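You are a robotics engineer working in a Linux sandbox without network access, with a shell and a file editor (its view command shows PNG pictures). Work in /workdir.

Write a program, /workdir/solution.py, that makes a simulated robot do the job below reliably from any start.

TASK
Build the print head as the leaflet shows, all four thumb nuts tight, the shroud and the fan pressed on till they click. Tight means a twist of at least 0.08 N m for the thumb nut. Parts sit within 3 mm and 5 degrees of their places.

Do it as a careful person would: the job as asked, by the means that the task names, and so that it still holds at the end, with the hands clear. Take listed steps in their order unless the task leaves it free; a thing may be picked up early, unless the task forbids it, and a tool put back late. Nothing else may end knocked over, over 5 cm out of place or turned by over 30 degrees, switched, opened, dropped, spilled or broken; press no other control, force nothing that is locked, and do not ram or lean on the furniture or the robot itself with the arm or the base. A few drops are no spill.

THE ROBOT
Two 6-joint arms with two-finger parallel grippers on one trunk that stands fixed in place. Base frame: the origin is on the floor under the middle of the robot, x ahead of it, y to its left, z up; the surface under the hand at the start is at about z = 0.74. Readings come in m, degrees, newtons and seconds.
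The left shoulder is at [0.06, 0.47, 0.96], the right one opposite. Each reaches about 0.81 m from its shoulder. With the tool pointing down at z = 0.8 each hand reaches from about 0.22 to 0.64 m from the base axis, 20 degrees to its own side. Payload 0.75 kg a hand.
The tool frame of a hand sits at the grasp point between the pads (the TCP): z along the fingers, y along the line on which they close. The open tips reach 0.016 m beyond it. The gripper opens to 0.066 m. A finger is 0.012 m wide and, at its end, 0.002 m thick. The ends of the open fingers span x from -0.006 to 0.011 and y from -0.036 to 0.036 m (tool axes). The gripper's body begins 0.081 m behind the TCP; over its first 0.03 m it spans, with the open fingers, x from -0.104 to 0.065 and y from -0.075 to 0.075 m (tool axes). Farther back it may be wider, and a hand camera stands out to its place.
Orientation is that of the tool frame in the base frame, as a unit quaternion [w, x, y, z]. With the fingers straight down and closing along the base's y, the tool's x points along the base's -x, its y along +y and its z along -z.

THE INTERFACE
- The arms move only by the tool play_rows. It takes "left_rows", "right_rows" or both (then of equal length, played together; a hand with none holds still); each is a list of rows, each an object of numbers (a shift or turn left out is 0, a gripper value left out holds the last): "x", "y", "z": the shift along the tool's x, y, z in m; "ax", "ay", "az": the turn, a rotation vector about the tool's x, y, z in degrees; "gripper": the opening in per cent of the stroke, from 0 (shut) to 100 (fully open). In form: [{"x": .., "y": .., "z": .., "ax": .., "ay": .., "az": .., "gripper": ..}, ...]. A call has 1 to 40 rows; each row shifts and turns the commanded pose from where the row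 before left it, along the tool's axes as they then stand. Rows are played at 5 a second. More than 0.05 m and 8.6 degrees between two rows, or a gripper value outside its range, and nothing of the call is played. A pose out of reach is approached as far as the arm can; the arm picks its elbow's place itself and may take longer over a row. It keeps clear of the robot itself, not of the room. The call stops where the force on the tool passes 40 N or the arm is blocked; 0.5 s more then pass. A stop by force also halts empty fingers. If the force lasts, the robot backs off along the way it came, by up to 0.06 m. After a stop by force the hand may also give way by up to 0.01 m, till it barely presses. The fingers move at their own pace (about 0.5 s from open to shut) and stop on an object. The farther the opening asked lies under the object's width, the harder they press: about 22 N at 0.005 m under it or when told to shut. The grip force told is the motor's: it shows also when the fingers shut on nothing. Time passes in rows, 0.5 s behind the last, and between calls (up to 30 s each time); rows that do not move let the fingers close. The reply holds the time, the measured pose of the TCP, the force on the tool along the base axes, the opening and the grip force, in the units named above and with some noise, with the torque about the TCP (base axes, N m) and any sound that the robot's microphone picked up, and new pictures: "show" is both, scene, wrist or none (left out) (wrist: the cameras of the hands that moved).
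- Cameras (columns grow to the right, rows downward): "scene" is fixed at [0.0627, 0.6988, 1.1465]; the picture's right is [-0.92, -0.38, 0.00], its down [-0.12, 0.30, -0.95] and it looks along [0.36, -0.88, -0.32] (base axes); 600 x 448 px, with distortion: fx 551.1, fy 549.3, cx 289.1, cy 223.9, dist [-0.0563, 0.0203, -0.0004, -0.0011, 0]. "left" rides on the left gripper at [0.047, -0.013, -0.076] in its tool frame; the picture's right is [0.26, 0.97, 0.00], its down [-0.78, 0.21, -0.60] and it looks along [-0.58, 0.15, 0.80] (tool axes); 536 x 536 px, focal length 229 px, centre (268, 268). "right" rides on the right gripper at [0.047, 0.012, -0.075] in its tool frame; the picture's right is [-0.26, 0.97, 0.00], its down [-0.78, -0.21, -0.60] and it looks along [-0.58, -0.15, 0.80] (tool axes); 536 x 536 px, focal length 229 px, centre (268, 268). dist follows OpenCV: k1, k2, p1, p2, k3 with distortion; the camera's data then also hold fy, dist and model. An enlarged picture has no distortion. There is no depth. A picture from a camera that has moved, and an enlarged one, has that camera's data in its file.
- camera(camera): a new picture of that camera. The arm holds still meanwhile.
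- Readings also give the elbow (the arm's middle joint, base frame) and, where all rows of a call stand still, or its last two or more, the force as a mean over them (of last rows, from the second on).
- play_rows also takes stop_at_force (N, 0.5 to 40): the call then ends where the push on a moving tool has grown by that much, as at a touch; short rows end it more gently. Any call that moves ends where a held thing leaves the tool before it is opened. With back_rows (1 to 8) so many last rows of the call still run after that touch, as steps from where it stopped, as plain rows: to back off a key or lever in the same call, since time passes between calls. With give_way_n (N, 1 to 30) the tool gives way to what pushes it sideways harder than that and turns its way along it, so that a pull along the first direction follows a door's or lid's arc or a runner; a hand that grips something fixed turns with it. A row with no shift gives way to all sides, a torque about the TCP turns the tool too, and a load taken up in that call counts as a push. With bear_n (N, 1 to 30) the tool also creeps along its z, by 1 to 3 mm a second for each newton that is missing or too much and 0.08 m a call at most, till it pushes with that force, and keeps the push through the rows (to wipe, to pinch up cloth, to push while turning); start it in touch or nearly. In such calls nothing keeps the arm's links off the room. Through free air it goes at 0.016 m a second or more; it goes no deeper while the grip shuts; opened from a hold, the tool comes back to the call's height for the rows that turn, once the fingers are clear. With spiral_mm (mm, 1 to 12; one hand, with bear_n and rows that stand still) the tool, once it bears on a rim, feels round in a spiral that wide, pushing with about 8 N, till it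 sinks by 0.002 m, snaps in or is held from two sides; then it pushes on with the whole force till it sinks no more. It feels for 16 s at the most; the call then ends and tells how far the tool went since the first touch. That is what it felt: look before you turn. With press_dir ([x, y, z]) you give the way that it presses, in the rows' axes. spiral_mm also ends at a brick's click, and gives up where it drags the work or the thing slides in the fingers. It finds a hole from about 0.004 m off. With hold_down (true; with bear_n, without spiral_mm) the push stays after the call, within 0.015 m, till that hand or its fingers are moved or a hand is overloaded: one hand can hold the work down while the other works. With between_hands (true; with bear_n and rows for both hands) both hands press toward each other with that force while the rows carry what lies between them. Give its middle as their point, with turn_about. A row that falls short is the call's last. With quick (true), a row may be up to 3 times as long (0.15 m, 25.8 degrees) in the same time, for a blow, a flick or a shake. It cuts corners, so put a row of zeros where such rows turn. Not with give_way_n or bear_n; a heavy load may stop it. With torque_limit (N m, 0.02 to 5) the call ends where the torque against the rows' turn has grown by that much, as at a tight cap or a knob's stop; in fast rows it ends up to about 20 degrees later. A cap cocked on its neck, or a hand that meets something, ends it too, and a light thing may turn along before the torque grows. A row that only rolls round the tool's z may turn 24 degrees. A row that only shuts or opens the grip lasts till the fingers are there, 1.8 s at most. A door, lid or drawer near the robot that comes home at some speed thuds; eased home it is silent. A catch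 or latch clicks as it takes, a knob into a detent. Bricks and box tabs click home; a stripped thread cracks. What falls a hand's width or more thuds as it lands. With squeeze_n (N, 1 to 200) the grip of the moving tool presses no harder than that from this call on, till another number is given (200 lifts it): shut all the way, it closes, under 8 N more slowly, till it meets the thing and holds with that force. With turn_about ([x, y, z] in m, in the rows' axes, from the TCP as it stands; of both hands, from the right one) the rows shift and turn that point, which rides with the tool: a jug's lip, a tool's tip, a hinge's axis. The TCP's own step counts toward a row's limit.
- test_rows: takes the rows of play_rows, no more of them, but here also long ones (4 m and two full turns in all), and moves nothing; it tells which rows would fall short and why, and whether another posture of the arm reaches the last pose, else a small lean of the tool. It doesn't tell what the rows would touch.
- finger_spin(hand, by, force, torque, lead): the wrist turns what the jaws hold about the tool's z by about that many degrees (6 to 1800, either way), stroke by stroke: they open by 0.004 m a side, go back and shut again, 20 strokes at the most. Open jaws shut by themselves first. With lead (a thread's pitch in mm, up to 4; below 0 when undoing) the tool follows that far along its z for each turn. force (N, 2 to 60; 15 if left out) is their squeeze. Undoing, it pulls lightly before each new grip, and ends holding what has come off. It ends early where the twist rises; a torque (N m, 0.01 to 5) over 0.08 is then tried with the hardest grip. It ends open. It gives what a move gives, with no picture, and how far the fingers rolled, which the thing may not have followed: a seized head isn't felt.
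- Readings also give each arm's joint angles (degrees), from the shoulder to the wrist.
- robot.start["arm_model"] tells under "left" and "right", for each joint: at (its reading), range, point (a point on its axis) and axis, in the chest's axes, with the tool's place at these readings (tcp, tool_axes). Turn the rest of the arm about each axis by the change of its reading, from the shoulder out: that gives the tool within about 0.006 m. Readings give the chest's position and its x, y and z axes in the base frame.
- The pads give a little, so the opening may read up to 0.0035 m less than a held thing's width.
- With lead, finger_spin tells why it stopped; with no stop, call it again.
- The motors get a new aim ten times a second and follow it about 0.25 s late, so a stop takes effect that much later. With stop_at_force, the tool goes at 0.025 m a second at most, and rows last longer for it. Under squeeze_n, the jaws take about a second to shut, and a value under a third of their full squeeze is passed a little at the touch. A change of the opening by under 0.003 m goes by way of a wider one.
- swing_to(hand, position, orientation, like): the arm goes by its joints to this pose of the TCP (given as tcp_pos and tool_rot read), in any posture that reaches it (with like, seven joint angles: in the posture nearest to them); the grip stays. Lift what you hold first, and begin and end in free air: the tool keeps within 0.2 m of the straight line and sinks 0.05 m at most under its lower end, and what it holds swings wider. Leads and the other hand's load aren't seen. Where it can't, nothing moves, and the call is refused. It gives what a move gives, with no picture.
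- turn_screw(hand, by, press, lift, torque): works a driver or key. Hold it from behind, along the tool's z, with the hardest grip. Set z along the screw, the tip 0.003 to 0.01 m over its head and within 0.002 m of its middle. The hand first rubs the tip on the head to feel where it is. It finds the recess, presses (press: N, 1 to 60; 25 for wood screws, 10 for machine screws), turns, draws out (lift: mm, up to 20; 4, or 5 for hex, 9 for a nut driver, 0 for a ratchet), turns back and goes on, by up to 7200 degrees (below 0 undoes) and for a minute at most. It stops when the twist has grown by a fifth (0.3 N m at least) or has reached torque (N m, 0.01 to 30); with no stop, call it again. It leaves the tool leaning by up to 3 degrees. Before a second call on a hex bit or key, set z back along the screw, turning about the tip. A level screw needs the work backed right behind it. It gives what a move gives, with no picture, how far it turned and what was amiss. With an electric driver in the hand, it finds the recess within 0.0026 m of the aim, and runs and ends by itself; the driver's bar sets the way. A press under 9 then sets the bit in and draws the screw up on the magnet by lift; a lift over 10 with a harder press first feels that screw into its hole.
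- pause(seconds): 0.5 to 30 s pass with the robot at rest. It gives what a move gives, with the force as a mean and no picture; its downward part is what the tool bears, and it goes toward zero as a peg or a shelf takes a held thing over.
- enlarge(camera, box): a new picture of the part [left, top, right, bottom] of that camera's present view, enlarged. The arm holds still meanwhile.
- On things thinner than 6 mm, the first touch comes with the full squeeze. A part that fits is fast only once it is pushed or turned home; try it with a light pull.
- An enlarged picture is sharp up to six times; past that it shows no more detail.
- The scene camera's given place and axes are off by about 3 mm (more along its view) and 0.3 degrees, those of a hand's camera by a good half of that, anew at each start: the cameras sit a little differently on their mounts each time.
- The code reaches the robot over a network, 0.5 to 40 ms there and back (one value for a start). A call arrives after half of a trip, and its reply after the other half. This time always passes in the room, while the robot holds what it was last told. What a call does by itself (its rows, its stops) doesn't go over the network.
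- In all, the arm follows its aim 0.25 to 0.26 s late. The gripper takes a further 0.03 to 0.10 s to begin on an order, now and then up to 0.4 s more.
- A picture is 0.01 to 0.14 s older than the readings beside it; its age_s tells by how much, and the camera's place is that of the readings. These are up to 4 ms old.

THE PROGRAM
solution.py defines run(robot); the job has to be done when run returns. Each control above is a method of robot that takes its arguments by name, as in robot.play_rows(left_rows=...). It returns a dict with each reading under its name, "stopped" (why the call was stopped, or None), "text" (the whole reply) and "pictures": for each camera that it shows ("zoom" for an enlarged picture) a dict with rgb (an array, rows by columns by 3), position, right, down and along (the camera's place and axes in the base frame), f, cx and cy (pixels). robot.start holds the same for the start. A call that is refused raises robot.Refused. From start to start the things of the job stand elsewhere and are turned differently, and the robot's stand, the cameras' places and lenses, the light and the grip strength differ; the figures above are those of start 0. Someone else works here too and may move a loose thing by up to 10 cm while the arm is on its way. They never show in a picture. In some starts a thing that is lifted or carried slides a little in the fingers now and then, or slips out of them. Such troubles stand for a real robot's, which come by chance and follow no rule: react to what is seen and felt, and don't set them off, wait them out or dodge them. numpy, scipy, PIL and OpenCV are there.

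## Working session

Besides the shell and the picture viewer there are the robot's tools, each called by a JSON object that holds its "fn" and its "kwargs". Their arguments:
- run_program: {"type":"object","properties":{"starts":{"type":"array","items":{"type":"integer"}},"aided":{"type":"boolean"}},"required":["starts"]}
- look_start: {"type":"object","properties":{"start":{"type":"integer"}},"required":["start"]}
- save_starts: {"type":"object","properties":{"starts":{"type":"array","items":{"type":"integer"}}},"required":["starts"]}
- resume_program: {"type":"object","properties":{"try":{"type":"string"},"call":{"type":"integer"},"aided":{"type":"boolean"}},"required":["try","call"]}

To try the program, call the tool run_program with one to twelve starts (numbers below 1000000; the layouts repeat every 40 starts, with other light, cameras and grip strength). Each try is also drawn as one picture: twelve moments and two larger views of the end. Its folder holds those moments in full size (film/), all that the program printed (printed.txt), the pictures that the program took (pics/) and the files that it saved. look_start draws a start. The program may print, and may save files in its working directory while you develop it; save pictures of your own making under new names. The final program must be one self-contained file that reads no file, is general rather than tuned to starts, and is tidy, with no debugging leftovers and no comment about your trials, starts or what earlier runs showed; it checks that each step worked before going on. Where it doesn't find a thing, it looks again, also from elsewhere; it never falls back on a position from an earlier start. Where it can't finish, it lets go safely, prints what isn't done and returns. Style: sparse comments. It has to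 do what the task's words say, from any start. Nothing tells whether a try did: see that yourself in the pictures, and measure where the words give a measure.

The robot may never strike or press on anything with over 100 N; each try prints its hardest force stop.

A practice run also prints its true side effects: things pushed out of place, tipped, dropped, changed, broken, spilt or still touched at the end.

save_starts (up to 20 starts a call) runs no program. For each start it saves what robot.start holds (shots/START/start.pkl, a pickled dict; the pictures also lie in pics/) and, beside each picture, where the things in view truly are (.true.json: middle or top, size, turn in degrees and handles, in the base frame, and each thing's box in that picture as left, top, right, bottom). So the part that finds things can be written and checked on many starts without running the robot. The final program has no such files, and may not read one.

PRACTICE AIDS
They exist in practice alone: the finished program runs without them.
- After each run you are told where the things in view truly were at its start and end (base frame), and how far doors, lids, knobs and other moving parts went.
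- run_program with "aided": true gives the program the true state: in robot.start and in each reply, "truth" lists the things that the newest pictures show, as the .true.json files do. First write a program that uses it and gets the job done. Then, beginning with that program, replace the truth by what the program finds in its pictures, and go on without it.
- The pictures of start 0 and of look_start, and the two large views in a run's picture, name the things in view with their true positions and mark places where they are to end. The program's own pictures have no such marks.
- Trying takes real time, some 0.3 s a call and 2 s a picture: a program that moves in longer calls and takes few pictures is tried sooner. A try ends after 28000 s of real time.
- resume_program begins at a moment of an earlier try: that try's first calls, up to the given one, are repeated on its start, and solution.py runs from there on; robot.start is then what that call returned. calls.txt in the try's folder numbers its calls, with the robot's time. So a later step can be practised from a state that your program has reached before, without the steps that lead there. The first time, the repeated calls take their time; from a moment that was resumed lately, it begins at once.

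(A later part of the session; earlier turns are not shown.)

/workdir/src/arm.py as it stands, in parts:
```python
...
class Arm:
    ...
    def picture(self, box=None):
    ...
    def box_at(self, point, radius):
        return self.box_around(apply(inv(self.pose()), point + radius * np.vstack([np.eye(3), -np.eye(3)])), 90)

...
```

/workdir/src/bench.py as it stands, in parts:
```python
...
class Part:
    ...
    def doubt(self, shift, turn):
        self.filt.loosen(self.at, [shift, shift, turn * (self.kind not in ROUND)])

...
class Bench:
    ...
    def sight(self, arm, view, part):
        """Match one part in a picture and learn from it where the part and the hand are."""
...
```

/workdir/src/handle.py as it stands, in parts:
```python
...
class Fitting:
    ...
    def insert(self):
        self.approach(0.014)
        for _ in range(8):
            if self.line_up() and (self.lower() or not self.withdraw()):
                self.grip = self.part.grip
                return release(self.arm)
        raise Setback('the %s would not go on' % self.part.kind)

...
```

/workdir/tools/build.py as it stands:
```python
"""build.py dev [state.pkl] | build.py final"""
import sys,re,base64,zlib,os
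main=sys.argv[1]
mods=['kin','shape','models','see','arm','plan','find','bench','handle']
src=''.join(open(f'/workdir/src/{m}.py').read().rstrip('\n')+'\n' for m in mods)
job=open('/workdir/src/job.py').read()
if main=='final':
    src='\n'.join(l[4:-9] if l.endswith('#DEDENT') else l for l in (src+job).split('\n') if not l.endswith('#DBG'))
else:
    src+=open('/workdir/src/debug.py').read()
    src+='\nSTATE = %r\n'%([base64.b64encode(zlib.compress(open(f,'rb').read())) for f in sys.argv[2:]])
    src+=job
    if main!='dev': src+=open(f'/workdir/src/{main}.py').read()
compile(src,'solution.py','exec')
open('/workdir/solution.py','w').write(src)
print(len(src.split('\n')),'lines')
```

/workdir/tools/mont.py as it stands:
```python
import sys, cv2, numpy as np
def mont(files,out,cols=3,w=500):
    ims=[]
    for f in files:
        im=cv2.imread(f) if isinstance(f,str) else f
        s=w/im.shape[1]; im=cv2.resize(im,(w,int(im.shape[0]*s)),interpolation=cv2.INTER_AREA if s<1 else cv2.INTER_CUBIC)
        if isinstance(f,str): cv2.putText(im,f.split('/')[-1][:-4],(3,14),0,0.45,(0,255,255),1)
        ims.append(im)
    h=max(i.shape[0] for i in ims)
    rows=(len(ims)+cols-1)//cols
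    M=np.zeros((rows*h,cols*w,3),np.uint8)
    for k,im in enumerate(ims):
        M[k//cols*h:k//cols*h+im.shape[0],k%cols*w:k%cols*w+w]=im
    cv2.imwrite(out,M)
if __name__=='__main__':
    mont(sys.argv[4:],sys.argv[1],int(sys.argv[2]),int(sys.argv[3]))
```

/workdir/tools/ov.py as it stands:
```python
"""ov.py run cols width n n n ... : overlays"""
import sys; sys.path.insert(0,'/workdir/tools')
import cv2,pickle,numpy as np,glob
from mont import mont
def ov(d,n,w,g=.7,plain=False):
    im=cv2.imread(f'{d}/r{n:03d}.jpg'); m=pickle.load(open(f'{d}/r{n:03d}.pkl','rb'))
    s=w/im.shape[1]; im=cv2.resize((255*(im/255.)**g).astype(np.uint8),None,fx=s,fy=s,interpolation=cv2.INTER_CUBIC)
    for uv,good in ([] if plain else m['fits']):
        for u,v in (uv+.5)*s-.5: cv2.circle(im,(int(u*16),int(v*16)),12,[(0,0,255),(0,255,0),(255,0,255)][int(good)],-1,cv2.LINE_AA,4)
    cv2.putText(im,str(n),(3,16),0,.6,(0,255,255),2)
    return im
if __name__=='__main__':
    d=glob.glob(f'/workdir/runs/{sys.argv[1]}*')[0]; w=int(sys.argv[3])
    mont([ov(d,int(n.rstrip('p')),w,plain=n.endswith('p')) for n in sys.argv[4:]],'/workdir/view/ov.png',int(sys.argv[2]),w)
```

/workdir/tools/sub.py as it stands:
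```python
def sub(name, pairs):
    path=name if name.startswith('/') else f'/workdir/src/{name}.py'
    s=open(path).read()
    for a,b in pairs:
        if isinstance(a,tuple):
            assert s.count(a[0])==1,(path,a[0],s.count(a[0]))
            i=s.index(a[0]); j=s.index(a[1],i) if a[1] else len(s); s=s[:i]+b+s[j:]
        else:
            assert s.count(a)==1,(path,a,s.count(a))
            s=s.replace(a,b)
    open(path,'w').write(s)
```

{"fn": "run_program", "kwargs": {"starts": [80,82,86,95], "aided": true}}

```text
start 80: the program ran to its end; ended at 66 s after 176 calls; force stops 0; side effects: none; picture: runs/041_start80/film.png
truly, at the start (base frame, m): carriage plate middle [0.445, -0.043, 0.76], turned -86.0 degrees; round spacer middle [0.537, -0.117, 0.744], turned 172.0 degrees; carriage wheel middle [0.318, -0.034, 0.745], turned -101.0 degrees; round spacer middle [0.305, 0.084, 0.744], turned -10.0 degrees; carriage wheel middle [0.33, 0.032, 0.745], turned 40.0 degrees; hex spacer middle [0.445, 0.201, 0.744], turned -169.0 degrees; carriage wheel middle [0.573, -0.312, 0.745], turned 93.0 degrees; hex spacer middle [0.364, -0.03, 0.744], turned -70.0 degrees; carriage wheel middle [0.499, -0.299, 0.745], turned 24.0 degrees; hot end mount middle [0.551, 0.09, 0.753], turned -101.0 degrees; hot end middle [0.369, 0.099, 0.751], turned -56.0 degrees; thumb nut middle [0.571, -0.043, 0.745], turned 142.0 degrees; thumb nut middle [0.605, -0.195, 0.745], turned 30.0 degrees; thumb nut middle [0.362, -0.221, 0.745], turned 172.0 degrees; thumb nut middle [0.414, -0.201, 0.745], turned -3.0 degrees; fan shroud middle [0.499, -0.192, 0.755], turned 91.0 degrees
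truly, at the end (base frame, m): carriage plate middle [0.445, -0.043, 0.76], turned -86.0 degrees; round spacer middle [0.537, -0.117, 0.744], turned 172.0 degrees; carriage wheel middle [0.318, -0.034, 0.745], turned -101.0 degrees; round spacer middle [0.305, 0.084, 0.744], turned -10.0 degrees; carriage wheel middle [0.33, 0.032, 0.745], turned 40.0 degrees; hex spacer middle [0.445, 0.201, 0.744], turned -169.0 degrees; carriage wheel middle [0.573, -0.312, 0.745], turned 93.0 degrees; hex spacer middle [0.364, -0.03, 0.744], turned -70.0 degrees; carriage wheel middle [0.499, -0.299, 0.745], turned 24.0 degrees; hot end mount middle [0.551, 0.09, 0.753], turned -101.0 degrees; hot end middle [0.369, 0.099, 0.751], turned -56.0 degrees; thumb nut middle [0.571, -0.043, 0.745], turned 142.0 degrees; thumb nut middle [0.605, -0.195, 0.745], turned 30.0 degrees; thumb nut middle [0.362, -0.221, 0.745], turned 172.0 degrees; thumb nut middle [0.414, -0.201, 0.745], turned -3.0 degrees; fan shroud middle [0.499, -0.192, 0.755], turned 91.0 degrees

start 82: the program ran to its end; ended at 104 s after 278 calls; force stops 0; side effects: none; picture: runs/041_start82/film.png
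truly, at the start (base frame, m): carriage plate middle [0.571, 0.016, 0.76], turned 38.0 degrees; round spacer middle [0.268, -0.192, 0.744], turned 148.0 degrees; carriage wheel middle [0.418, -0.323, 0.745], turned 6.0 degrees; round spacer middle [0.499, -0.095, 0.744], turned -57.0 degrees; carriage wheel middle [0.597, -0.155, 0.745], turned -92.0 degrees; hex spacer middle [0.337, 0.117, 0.744], turned 0.0 degrees; carriage wheel middle [0.251, -0.102, 0.745], turned -13.0 degrees; hex spacer middle [0.289, -0.128, 0.744], turned -40.0 degrees; carriage wheel middle [0.615, -0.283, 0.745], turned 138.0 degrees; hot end mount middle [0.416, 0.011, 0.753], turned -128.0 degrees; hot end middle [0.467, 0.12, 0.751], turned -80.0 degrees; thumb nut middle [0.259, -0.238, 0.745], turned 17.0 degrees; thumb nut middle [0.402, -0.102, 0.745], turned -33.0 degrees; thumb nut middle [0.275, 0.096, 0.745], turned 14.0 degrees; thumb nut middle [0.372, -0.185, 0.745], turned 60.0 degrees; fan shroud middle [0.307, -0.071, 0.755], turned 83.0 degrees
truly, at the end (base frame, m): carriage plate middle [0.571, 0.016, 0.76], turned 38.0 degrees; round spacer middle [0.268, -0.192, 0.744], turned 148.0 degrees; carriage wheel middle [0.418, -0.323, 0.745], turned 6.0 degrees; round spacer middle [0.499, -0.095, 0.744], turned -57.0 degrees; carriage wheel middle [0.597, -0.155, 0.745], turned -92.0 degrees; hex spacer middle [0.337, 0.117, 0.744], turned 0.0 degrees; carriage wheel middle [0.251, -0.102, 0.745], turned -13.0 degrees; hex spacer middle [0.289, -0.128, 0.744], turned -40.0 degrees; carriage wheel middle [0.615, -0.283, 0.745], turned 138.0 degrees; hot end mount middle [0.416, 0.011, 0.753], turned -128.0 degrees; hot end middle [0.467, 0.12, 0.751], turned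 -80.0 degrees; thumb nut middle [0.259, -0.238, 0.745], turned 17.0 degrees; thumb nut middle [0.402, -0.102, 0.745], turned -33.0 degrees; thumb nut middle [0.275, 0.096, 0.745], turned 14.0 degrees; thumb nut middle [0.372, -0.185, 0.745], turned 60.0 degrees; fan shroud middle [0.307, -0.071, 0.755], turned 83.0 degrees

start 86: the program ran to its end; ended at 57 s after 106 calls; force stops 0; side effects: none; picture: runs/041_start86/film.png
truly, at the start (base frame, m): carriage plate middle [0.434, 0.085, 0.76], turned 92.0 degrees; round spacer middle [0.284, -0.11, 0.744], turned 69.0 degrees; carriage wheel middle [0.274, -0.022, 0.745], turned -108.0 degrees; round spacer middle [0.445, -0.039, 0.744], turned 158.0 degrees; carriage wheel middle [0.432, -0.395, 0.745], turned -7.0 degrees; hex spacer middle [0.624, 0.079, 0.744], turned -134.0 degrees; carriage wheel middle [0.562, -0.141, 0.745], turned -141.0 degrees; hex spacer middle [0.384, 0.311, 0.744], turned 51.0 degrees; carriage wheel middle [0.313, -0.216, 0.745], turned 116.0 degrees; hot end mount middle [0.537, 0.228, 0.753], turned 179.0 degrees; hot end middle [0.347, 0.248, 0.751], turned -5.0 degrees; thumb nut middle [0.565, -0.328, 0.745], turned -49.0 degrees; thumb nut middle [0.358, 0.029, 0.745], turned 33.0 degrees; thumb nut middle [0.413, -0.268, 0.745], turned -86.0 degrees; thumb nut middle [0.482, -0.093, 0.745], turned 161.0 degrees; fan shroud middle [0.473, -0.235, 0.755], turned -151.0 degrees
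truly, at the end (base frame, m): carriage plate middle [0.434, 0.085, 0.76], turned 92.0 degrees; round spacer middle [0.284, -0.11, 0.744], turned 69.0 degrees; carriage wheel middle [0.274, -0.022, 0.745], turned -108.0 degrees; carriage wheel middle [0.432, -0.395, 0.745], turned -7.0 degrees; hex spacer middle [0.384, 0.311, 0.744], turned 51.0 degrees; carriage wheel middle [0.313, -0.216, 0.745], turned 116.0 degrees; hot end mount middle [0.537, 0.228, 0.753], turned 179.0 degrees; hot end middle [0.347, 0.248, 0.751], turned -5.0 degrees; thumb nut middle [0.565, -0.328, 0.745], turned -49.0 degrees; thumb nut middle [0.358, 0.029, 0.745], turned 33.0 degrees; thumb nut middle [0.413, -0.268, 0.745], turned -86.0 degrees; fan shroud middle [0.473, -0.235, 0.755], turned -151.0 degrees; hot end fan middle [0.565, 0.007, 0.745], turned 59.0 degrees; guide post middle [0.455, 0.429, 0.776], turned -90.0 degrees; steel axle middle [0.455, 0.463, 0.761], turned -90.0 degrees; blue plug middle [0.463, -0.445, 0.746], turned -90.0 degrees

start 95: the program ran to its end; ended at 59 s after 101 calls; force stops 0; side effects: none; picture: runs/041_start95/film.png
truly, at the start (base frame, m): carriage plate middle [0.405, -0.06, 0.76], turned -90.0 degrees; round spacer middle [0.254, 0.184, 0.744], turned -167.0 degrees; carriage wheel middle [0.194, -0.051, 0.745], turned -176.0 degrees; round spacer middle [0.354, 0.186, 0.744], turned 92.0 degrees; carriage wheel middle [0.316, -0.247, 0.745], turned 149.0 degrees; hex spacer middle [0.527, -0.058, 0.744], turned -33.0 degrees; carriage wheel middle [0.329, 0.073, 0.745], turned -115.0 degrees; hex spacer middle [0.226, 0.032, 0.744], turned -28.0 degrees; carriage wheel middle [0.36, -0.407, 0.745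], turned -134.0 degrees; hot end mount middle [0.448, 0.113, 0.753], turned 67.0 degrees; hot end middle [0.461, -0.171, 0.751], turned 123.0 degrees; thumb nut middle [0.353, -0.362, 0.745], turned 19.0 degrees; thumb nut middle [0.333, -0.203, 0.745], turned -119.0 degrees; thumb nut middle [0.567, -0.168, 0.745], turned 65.0 degrees; thumb nut middle [0.291, -0.312, 0.745], turned -101.0 degrees; fan shroud middle [0.476, -0.319, 0.755], turned 21.0 degrees
truly, at the end (base frame, m): carriage plate middle [0.405, -0.06, 0.76], turned -90.0 degrees; round spacer middle [0.254, 0.184, 0.744], turned -167.0 degrees; carriage wheel middle [0.194, -0.051, 0.745], turned -176.0 degrees; round spacer middle [0.354, 0.186, 0.744], turned 92.0 degrees; carriage wheel middle [0.316, -0.247, 0.745], turned 149.0 degrees; hex spacer middle [0.527, -0.058, 0.744], turned -33.0 degrees; carriage wheel middle [0.329, 0.073, 0.745], turned -115.0 degrees; hex spacer middle [0.226, 0.032, 0.744], turned -28.0 degrees; carriage wheel middle [0.36, -0.407, 0.745], turned -134.0 degrees; hot end mount middle [0.448, 0.113, 0.753], turned 67.0 degrees; hot end middle [0.461, -0.171, 0.751], turned 123.0 degrees; thumb nut middle [0.353, -0.362, 0.745], turned 19.0 degrees; thumb nut middle [0.333, -0.203, 0.745], turned -119.0 degrees; thumb nut middle [0.291, -0.312, 0.745], turned -101.0 degrees; fan shroud middle [0.476, -0.319, 0.755], turned 21.0 degrees; hot end fan middle [0.281, -0.112, 0.745], turned -176.0 degrees
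```

```bash
cd /workdir; for s in 80 82 86 95; do echo "--- $s"; grep -E 'fingers|PART (plate|mount)|MISSING|gather' runs/041_start$s/log.txt | cut -c1-130; grep 'facing plate' runs/041_start$s/log.txt | awk '{printf "%s ",$3}'; grep 'facing mount' runs/041_start$s/log.txt | awk '{printf "m%s ",$3}'; echo; done
```

```text
--- 80
fingers left [np.float64(0.81), np.float64(0.91)] [[-0.7, 0.2, 3.4], [-0.7, 0.2, 3.4]]
fingers right [np.float64(0.96), np.float64(0.88)] [[0.9, 2.0, 0.0], [0.9, 2.0, 0.1]]
PART mount True [553.  90.] -101 47
PART plate True [445. -43.] -86 114
MISSING []
16 20 31 49 72 81 114 m17 m17 m26 m44 m44 m44 m47 m47 
--- 82
fingers left [np.float64(0.92), np.float64(0.9)] [[-4.6, -0.4, 2.9], [-4.6, -0.4, 2.8]]
fingers right [np.float64(0.82), np.float64(0.84)] [[0.7, 2.6, -0.2], [0.7, 2.6, -0.2]]
  gather ['wheel']
  gather ['wheel']
  gather ['wheel']
  gather ['wheel']
  gather ['wheel']
  gather ['wheel']
PART plate True [570.  24.] 39 112
PART mount True [414.  17.] -127 69
MISSING []
23 21 22 22 27 27 60 68 80 92 112 m17 m27 m40 m42 m50 m58 m69 
--- 86
fingers left [np.float64(0.87), np.float64(0.82)] [[-3.9, 4.1, 3.4], [-3.9, 4.1, 3.4]]
fingers right [np.float64(0.86), np.float64(0.9)] [[0.0, 0.2, -0.6], [0.1, 0.2, -0.7]]
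PART plate True [434.  85.] 91 112
PART mount True [539. 229.] 178 68
MISSING []
22 47 51 80 112 m19 m31 m46 m57 m68 
--- 95
fingers left [np.float64(0.81), np.float64(0.88)] [[-0.5, -3.3, 1.5], [-0.5, -3.3, 1.5]]
fingers right [np.float64(0.85), np.float64(0.78)] [[-0.6, 1.7, -1.6], [-0.6, 1.7, -1.7]]
PART mount True [449. 108.] 66 74
PART plate True [403. -65.] -91 85
MISSING []
24 50 70 85 m20 m35 m48 m63 m63 m74 
```

```bash
cd /workdir; grep -n -E 'found wheel|gather' runs/041_start82/log.txt; grep -n -A1 "spot.*wheel" runs/041_start82/log.txt | grep -E -B1 'wheel 0\.[5-9]' | cut -c1-150 | head -50; python3 tools/build.py dev
```

```text
202:  found wheel [ 591.19 -125.68] -0 0.53 1.00
332:  found wheel [253.53 -99.  ] -0 0.84 1.00
335:  found wheel [ 624.82 -271.64] 0 0.91 1.00
416:  found wheel [ 424.45 -317.12] 0 0.85 1.00
487:  gather ['wheel']
492:  gather ['wheel']
497:  gather ['wheel']
505:  gather ['wheel']
518:  gather ['wheel']
527:  gather ['wheel']
200:   spot pic  [ 596. -123.] ['wheel']
201-   pic 96 (call 104, 21 s) wheel 0.53/64 c1.00 s0 +0/0
--
330:   spot pic  [254. -98.] ['wheel']
331-   pic 155 (call 170, 50 s) wheel 0.84/102 c1.00 s1 +0/0
--
333:   spot pic  [ 626. -272.] ['wheel']
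334-   pic 156 (call 171, 50 s) wheel 0.91/98 c1.00 s0 +0/0
--
414:   spot pic  [ 426. -318.] ['wheel']
415-   pic 195 (call 211, 56 s) wheel 0.85/102 c1.00 s0 +0/0
2323 lines
```

```bash
cd /workdir; sed -n 484,545p runs/041_start82/log.txt | cut -c1-260; grep -c 'spot pic' runs/041_start82/log.txt; python3 tools/ov.py 041_start82 3 480 96 $(grep -A1 gather runs/041_start82/log.txt | grep '^   pic' | awk '{print $2}' | tail -5)
```

```text
   pic 229 (call 249, 74 s) shroud 0.72/50 s0 [-1.2, -0.7, -0.2]; fan 0.86/201 s0 [0.1, -0.1, -0.0]; wheel 0.84/65 s1 [-0.5, 0.8, -1.1]; wheel 0.88/102 s0 [-0.1, -0.7, -1.4]; nut 0.82/69 s0 [-0.5, 0.2, -1.2] +3/3
   spot pic  [ 420. -494.] ['wheel']
   pic 230 (call 250, 74 s) wheel 0.12/102 c0.06 s0 +0/0
  gather ['wheel']
     facing plate 80
   pic 231 (call 252, 80 s) plate 0.75/183 s2 [-1.0, -1.4, 0.1]; !wheel 0.34/102 s30 [5.0, -7.1, 2.2]; wheel 0.84/102 s0 [-0.5, -0.2, -0.3]; round 0.55/106 s1 [-0.1, 0.2, 0.8] +0/0
   spot pic  [ 694. -132.] ['wheel']
   pic 232 (call 253, 80 s) wheel 0.14/100 c0.44 s0 +0/0
  gather ['wheel']
     facing plate 92
   pic 233 (call 255, 82 s) plate 0.75/180 s2 [-0.4, -0.5, 0.4]; !wheel 0.36/102 s34 [5.4, -7.0, 0.9]; wheel 0.83/102 s0 [-0.1, -0.3, -0.1]; round 0.56/106 s2 [-0.2, 0.0, 0.7] +0/0
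   spot pic  [ 692. -130.] ['wheel']
   pic 234 (call 256, 82 s) wheel 0.21/100 c0.56 s0 +0/0
  gather ['wheel']
     facing plate 112
     facing mount 42
   pic 235 (call 258, 84 s) plate 0.79/382 s0 [0.0, -0.1, -0.3]; mount 0.82/118 s1 [-0.2, 0.5, 0.1]; hotend 0.64/241 s0 [-0.1, 0.0, 0.3]; !wheel 0.15/102 s0 [0.7, 0.3, 0.3]; round 0.72/20 s0 [0.2, -0.1, 0.3] +0/0
   spot pic  [ 692. -132.] ['wheel']
   pic 236 (call 259, 84 s) wheel 0.17/101 c0.69 s0 +0/0
   spot pic  [712. -82.] ['wheel']
   pic 237 (call 260, 84 s) wheel 0.37/98 c0.12 s0 +0/0
  gather ['wheel']
     facing mount 50
   pic 238 (call 263, 90 s) plate 0.74/384 s10 [0.0, -1.1, -4.3]; mount 0.78/250 s3 [0.6, -1.0, -1.4]; hotend 0.49/150 s1 [0.4, -0.1, -0.0]; fan 0.85/27 s3 [0.2, 0.3, -1.3]; round 0.76/106 s1 [0.0, -2.3, -2.7] +0/0
   spot pic  [658. 354.] ['wheel']
   pic 239 (call 264, 90 s) wheel 0.09/102 c0.31 s0 +0/0
   spot pic  [730. 260.] ['wheel']
   pic 240 (call 265, 90 s) wheel 0.35/102 c0.50 s0 +0/0
   spot pic  [748. 356.] ['wheel']
   pic 241 (call 266, 90 s) wheel 0.11/98 c0.31 s0 +0/0
   spot pic  [776. 356.] ['wheel']
   pic 242 (call 267, 90 s) wheel 0.10/96 c0.31 s0 +0/0
   spot pic  [678.   6.] ['wheel']
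   pic 243 (call 268, 90 s) wheel 0.25/102 c0.50 s0 +0/0
  gather ['wheel']
     facing mount 58
   pic 244 (call 271, 98 s) plate 0.76/289 s0 [0.1, -0.1, -0.1]; mount 0.73/195 s0 [-0.1, 0.2, 0.3]; hotend 0.54/134 s0 [0.0, 0.1, 0.0]; !wheel 0.85/102 s76 [5.3, -12.2, 2.3]; wheel 0.85/102 s0 [0.7, -0.5, -1.4] +1/1
   spot pic  [ 710. -134.] ['wheel']
   pic 245 (call 273, 98 s) wheel 0.15/102 c0.44 s0 +0/0
   spot pic  [ 692. -132.] ['wheel']
   pic 246 (call 274, 98 s) wheel 0.18/102 c0.44 s0 +0/0
   spot pic  [ 680. -104.] ['wheel']
   pic 247 (call 275, 98 s) wheel 0.16/102 c0.12 s0 +0/0
  gather ['wheel']
     facing mount 69
   pic 248 (call 278, 104 s) plate 0.77/400 s3 [0.6, -1.7, -1.4]; mount 0.85/363 s1 [0.4, -0.6, -0.5]; shroud 0.76/233 s1 [-0.4, -0.5, -0.9]; hotend 0.61/230 s1 [0.7, -0.2, -1.0]; wheel 0.57/96 s27 [-2.0, -1.9, 6.5] +4/4
PART nut True [273.  99.] 0 0
PART hex True [334. 121.] 3 0
PART hotend True [465. 126.] -79 0
PART wheel True [ 596. -139.] 0 0
PART plate True [570.  24.] 39 112
PART mount True [414.  17.] -127 69
PART fan True [ 480. -231.] 35 0
PART shroud True [307. -68.] 84 0
PART nut True [403. -97.] 0 0
PART nut True [ 375. -181.] 0 0
PART hex True [ 291. -125.] 22 0
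PART round True [ 271. -190.] 0 0
PART nut True [ 262. -236.] 0 0
PART wheel True [251. -99.] 0 0
PART wheel True [ 621. -275.] 0 0
PART round True [500. -88.] 0 0
232
```

View /workdir/view/ov.png

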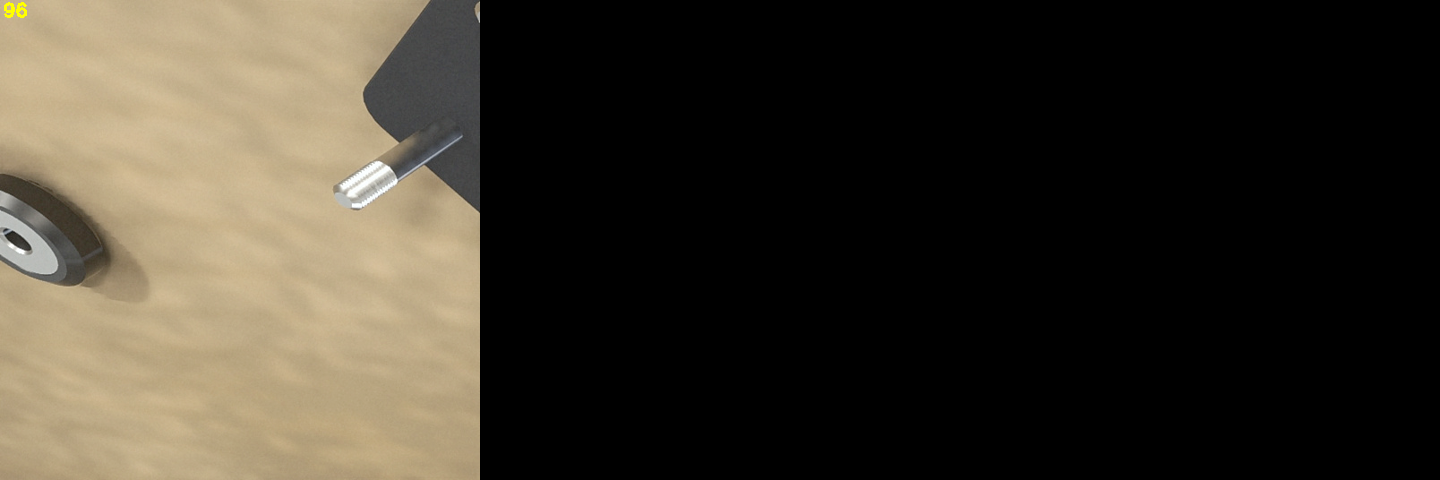

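```bash
cd /workdir; python3 tools/ov.py 041_start82 4 480 231 235 244 248
```

```text
(no output)
```

View /workdir/view/ov.png

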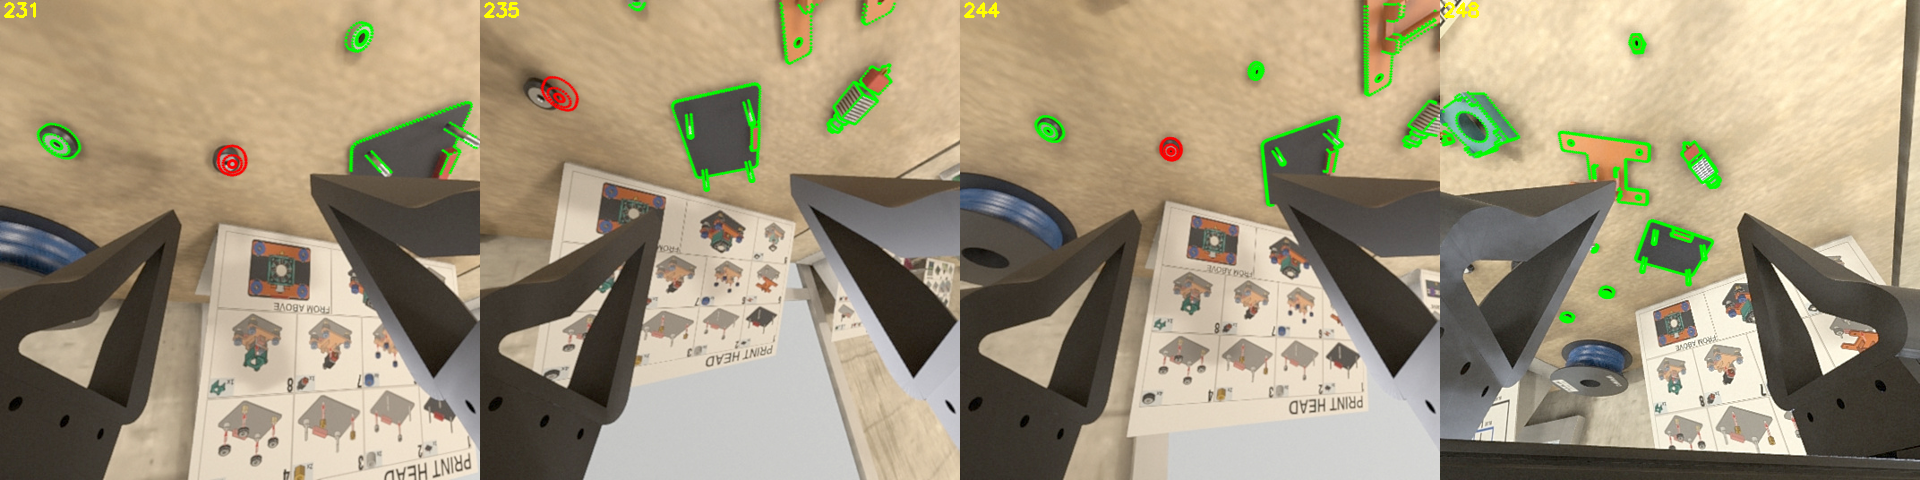

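```bash
cd /workdir; grep -n -E 'is (not )?(False|True)' src/{kin,shape,models,see,arm,plan,find,bench,handle,job}.py; for d in runs/040_start*; do echo -n "$d "; awk '/^==/{exit} /^   pic/' $d/log.txt | grep -o -E '![a-z]+ [0-9.]+/[0-9]+ s[0-9]+' | tr '\n' ';'; echo; done
```

```text
src/bench.py:154:            doubtful = found[part] is False or found[part] is None and not part.sure
src/bench.py:157:                if found[part] is False:
src/handle.py:220:        if depth > 0.012 and bench.look(arm)[1][bench.plate] is False:
runs/040_start106 !plate 0.31/18 s0;
runs/040_start80 
runs/040_start81 !nut 0.48/70 s0;
runs/040_start82 
runs/040_start84 
runs/040_start88 !plate 0.66/339 s42;!plate 0.74/359 s31;
runs/040_start91 
runs/040_start92 !shroud 0.45/16 s1;
runs/040_start93 !hotend 0.27/138 s2;
runs/040_start96 !wheel 0.39/31 s2;!nut 0.45/70 s0;
runs/040_start97 
runs/040_start99 !plate 0.63/307 s42;!round 0.64/106 s63;!plate 0.41/239 s15;!hex 0.63/82 s37;!plate 0.32/373 s26;
```

```bash
cd /workdir; python3 - <<'EOF'
import sys; sys.path.insert(0,'/workdir/tools')
from sub import sub
sub('bench',[("        return good if body.count >= 16 else None","        return bool(good) if body.count >= 16 else None"),
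("                found[part] = self.sight(arm, arm.picture(arm.box_at(centre","                part.doubt(0.004, 0.05)\n                found[part] = self.sight(arm, arm.picture(arm.box_at(centre")])
EOF
python3 tools/build.py dev;  timeout 200 python3 tools/fake.py 5 | tail -2; cp -r src src_042
```

```text
2324 lines
5 23 [('round', 20), ('hex', 20), ('wheel', 20), ('wheel', 10), ('wheel', 38), ('nut', 10), ('nut', -30), ('hotend', 48), ('shroud', 10)] 1 0 ['END clock 804 calls 630 real 22']
```

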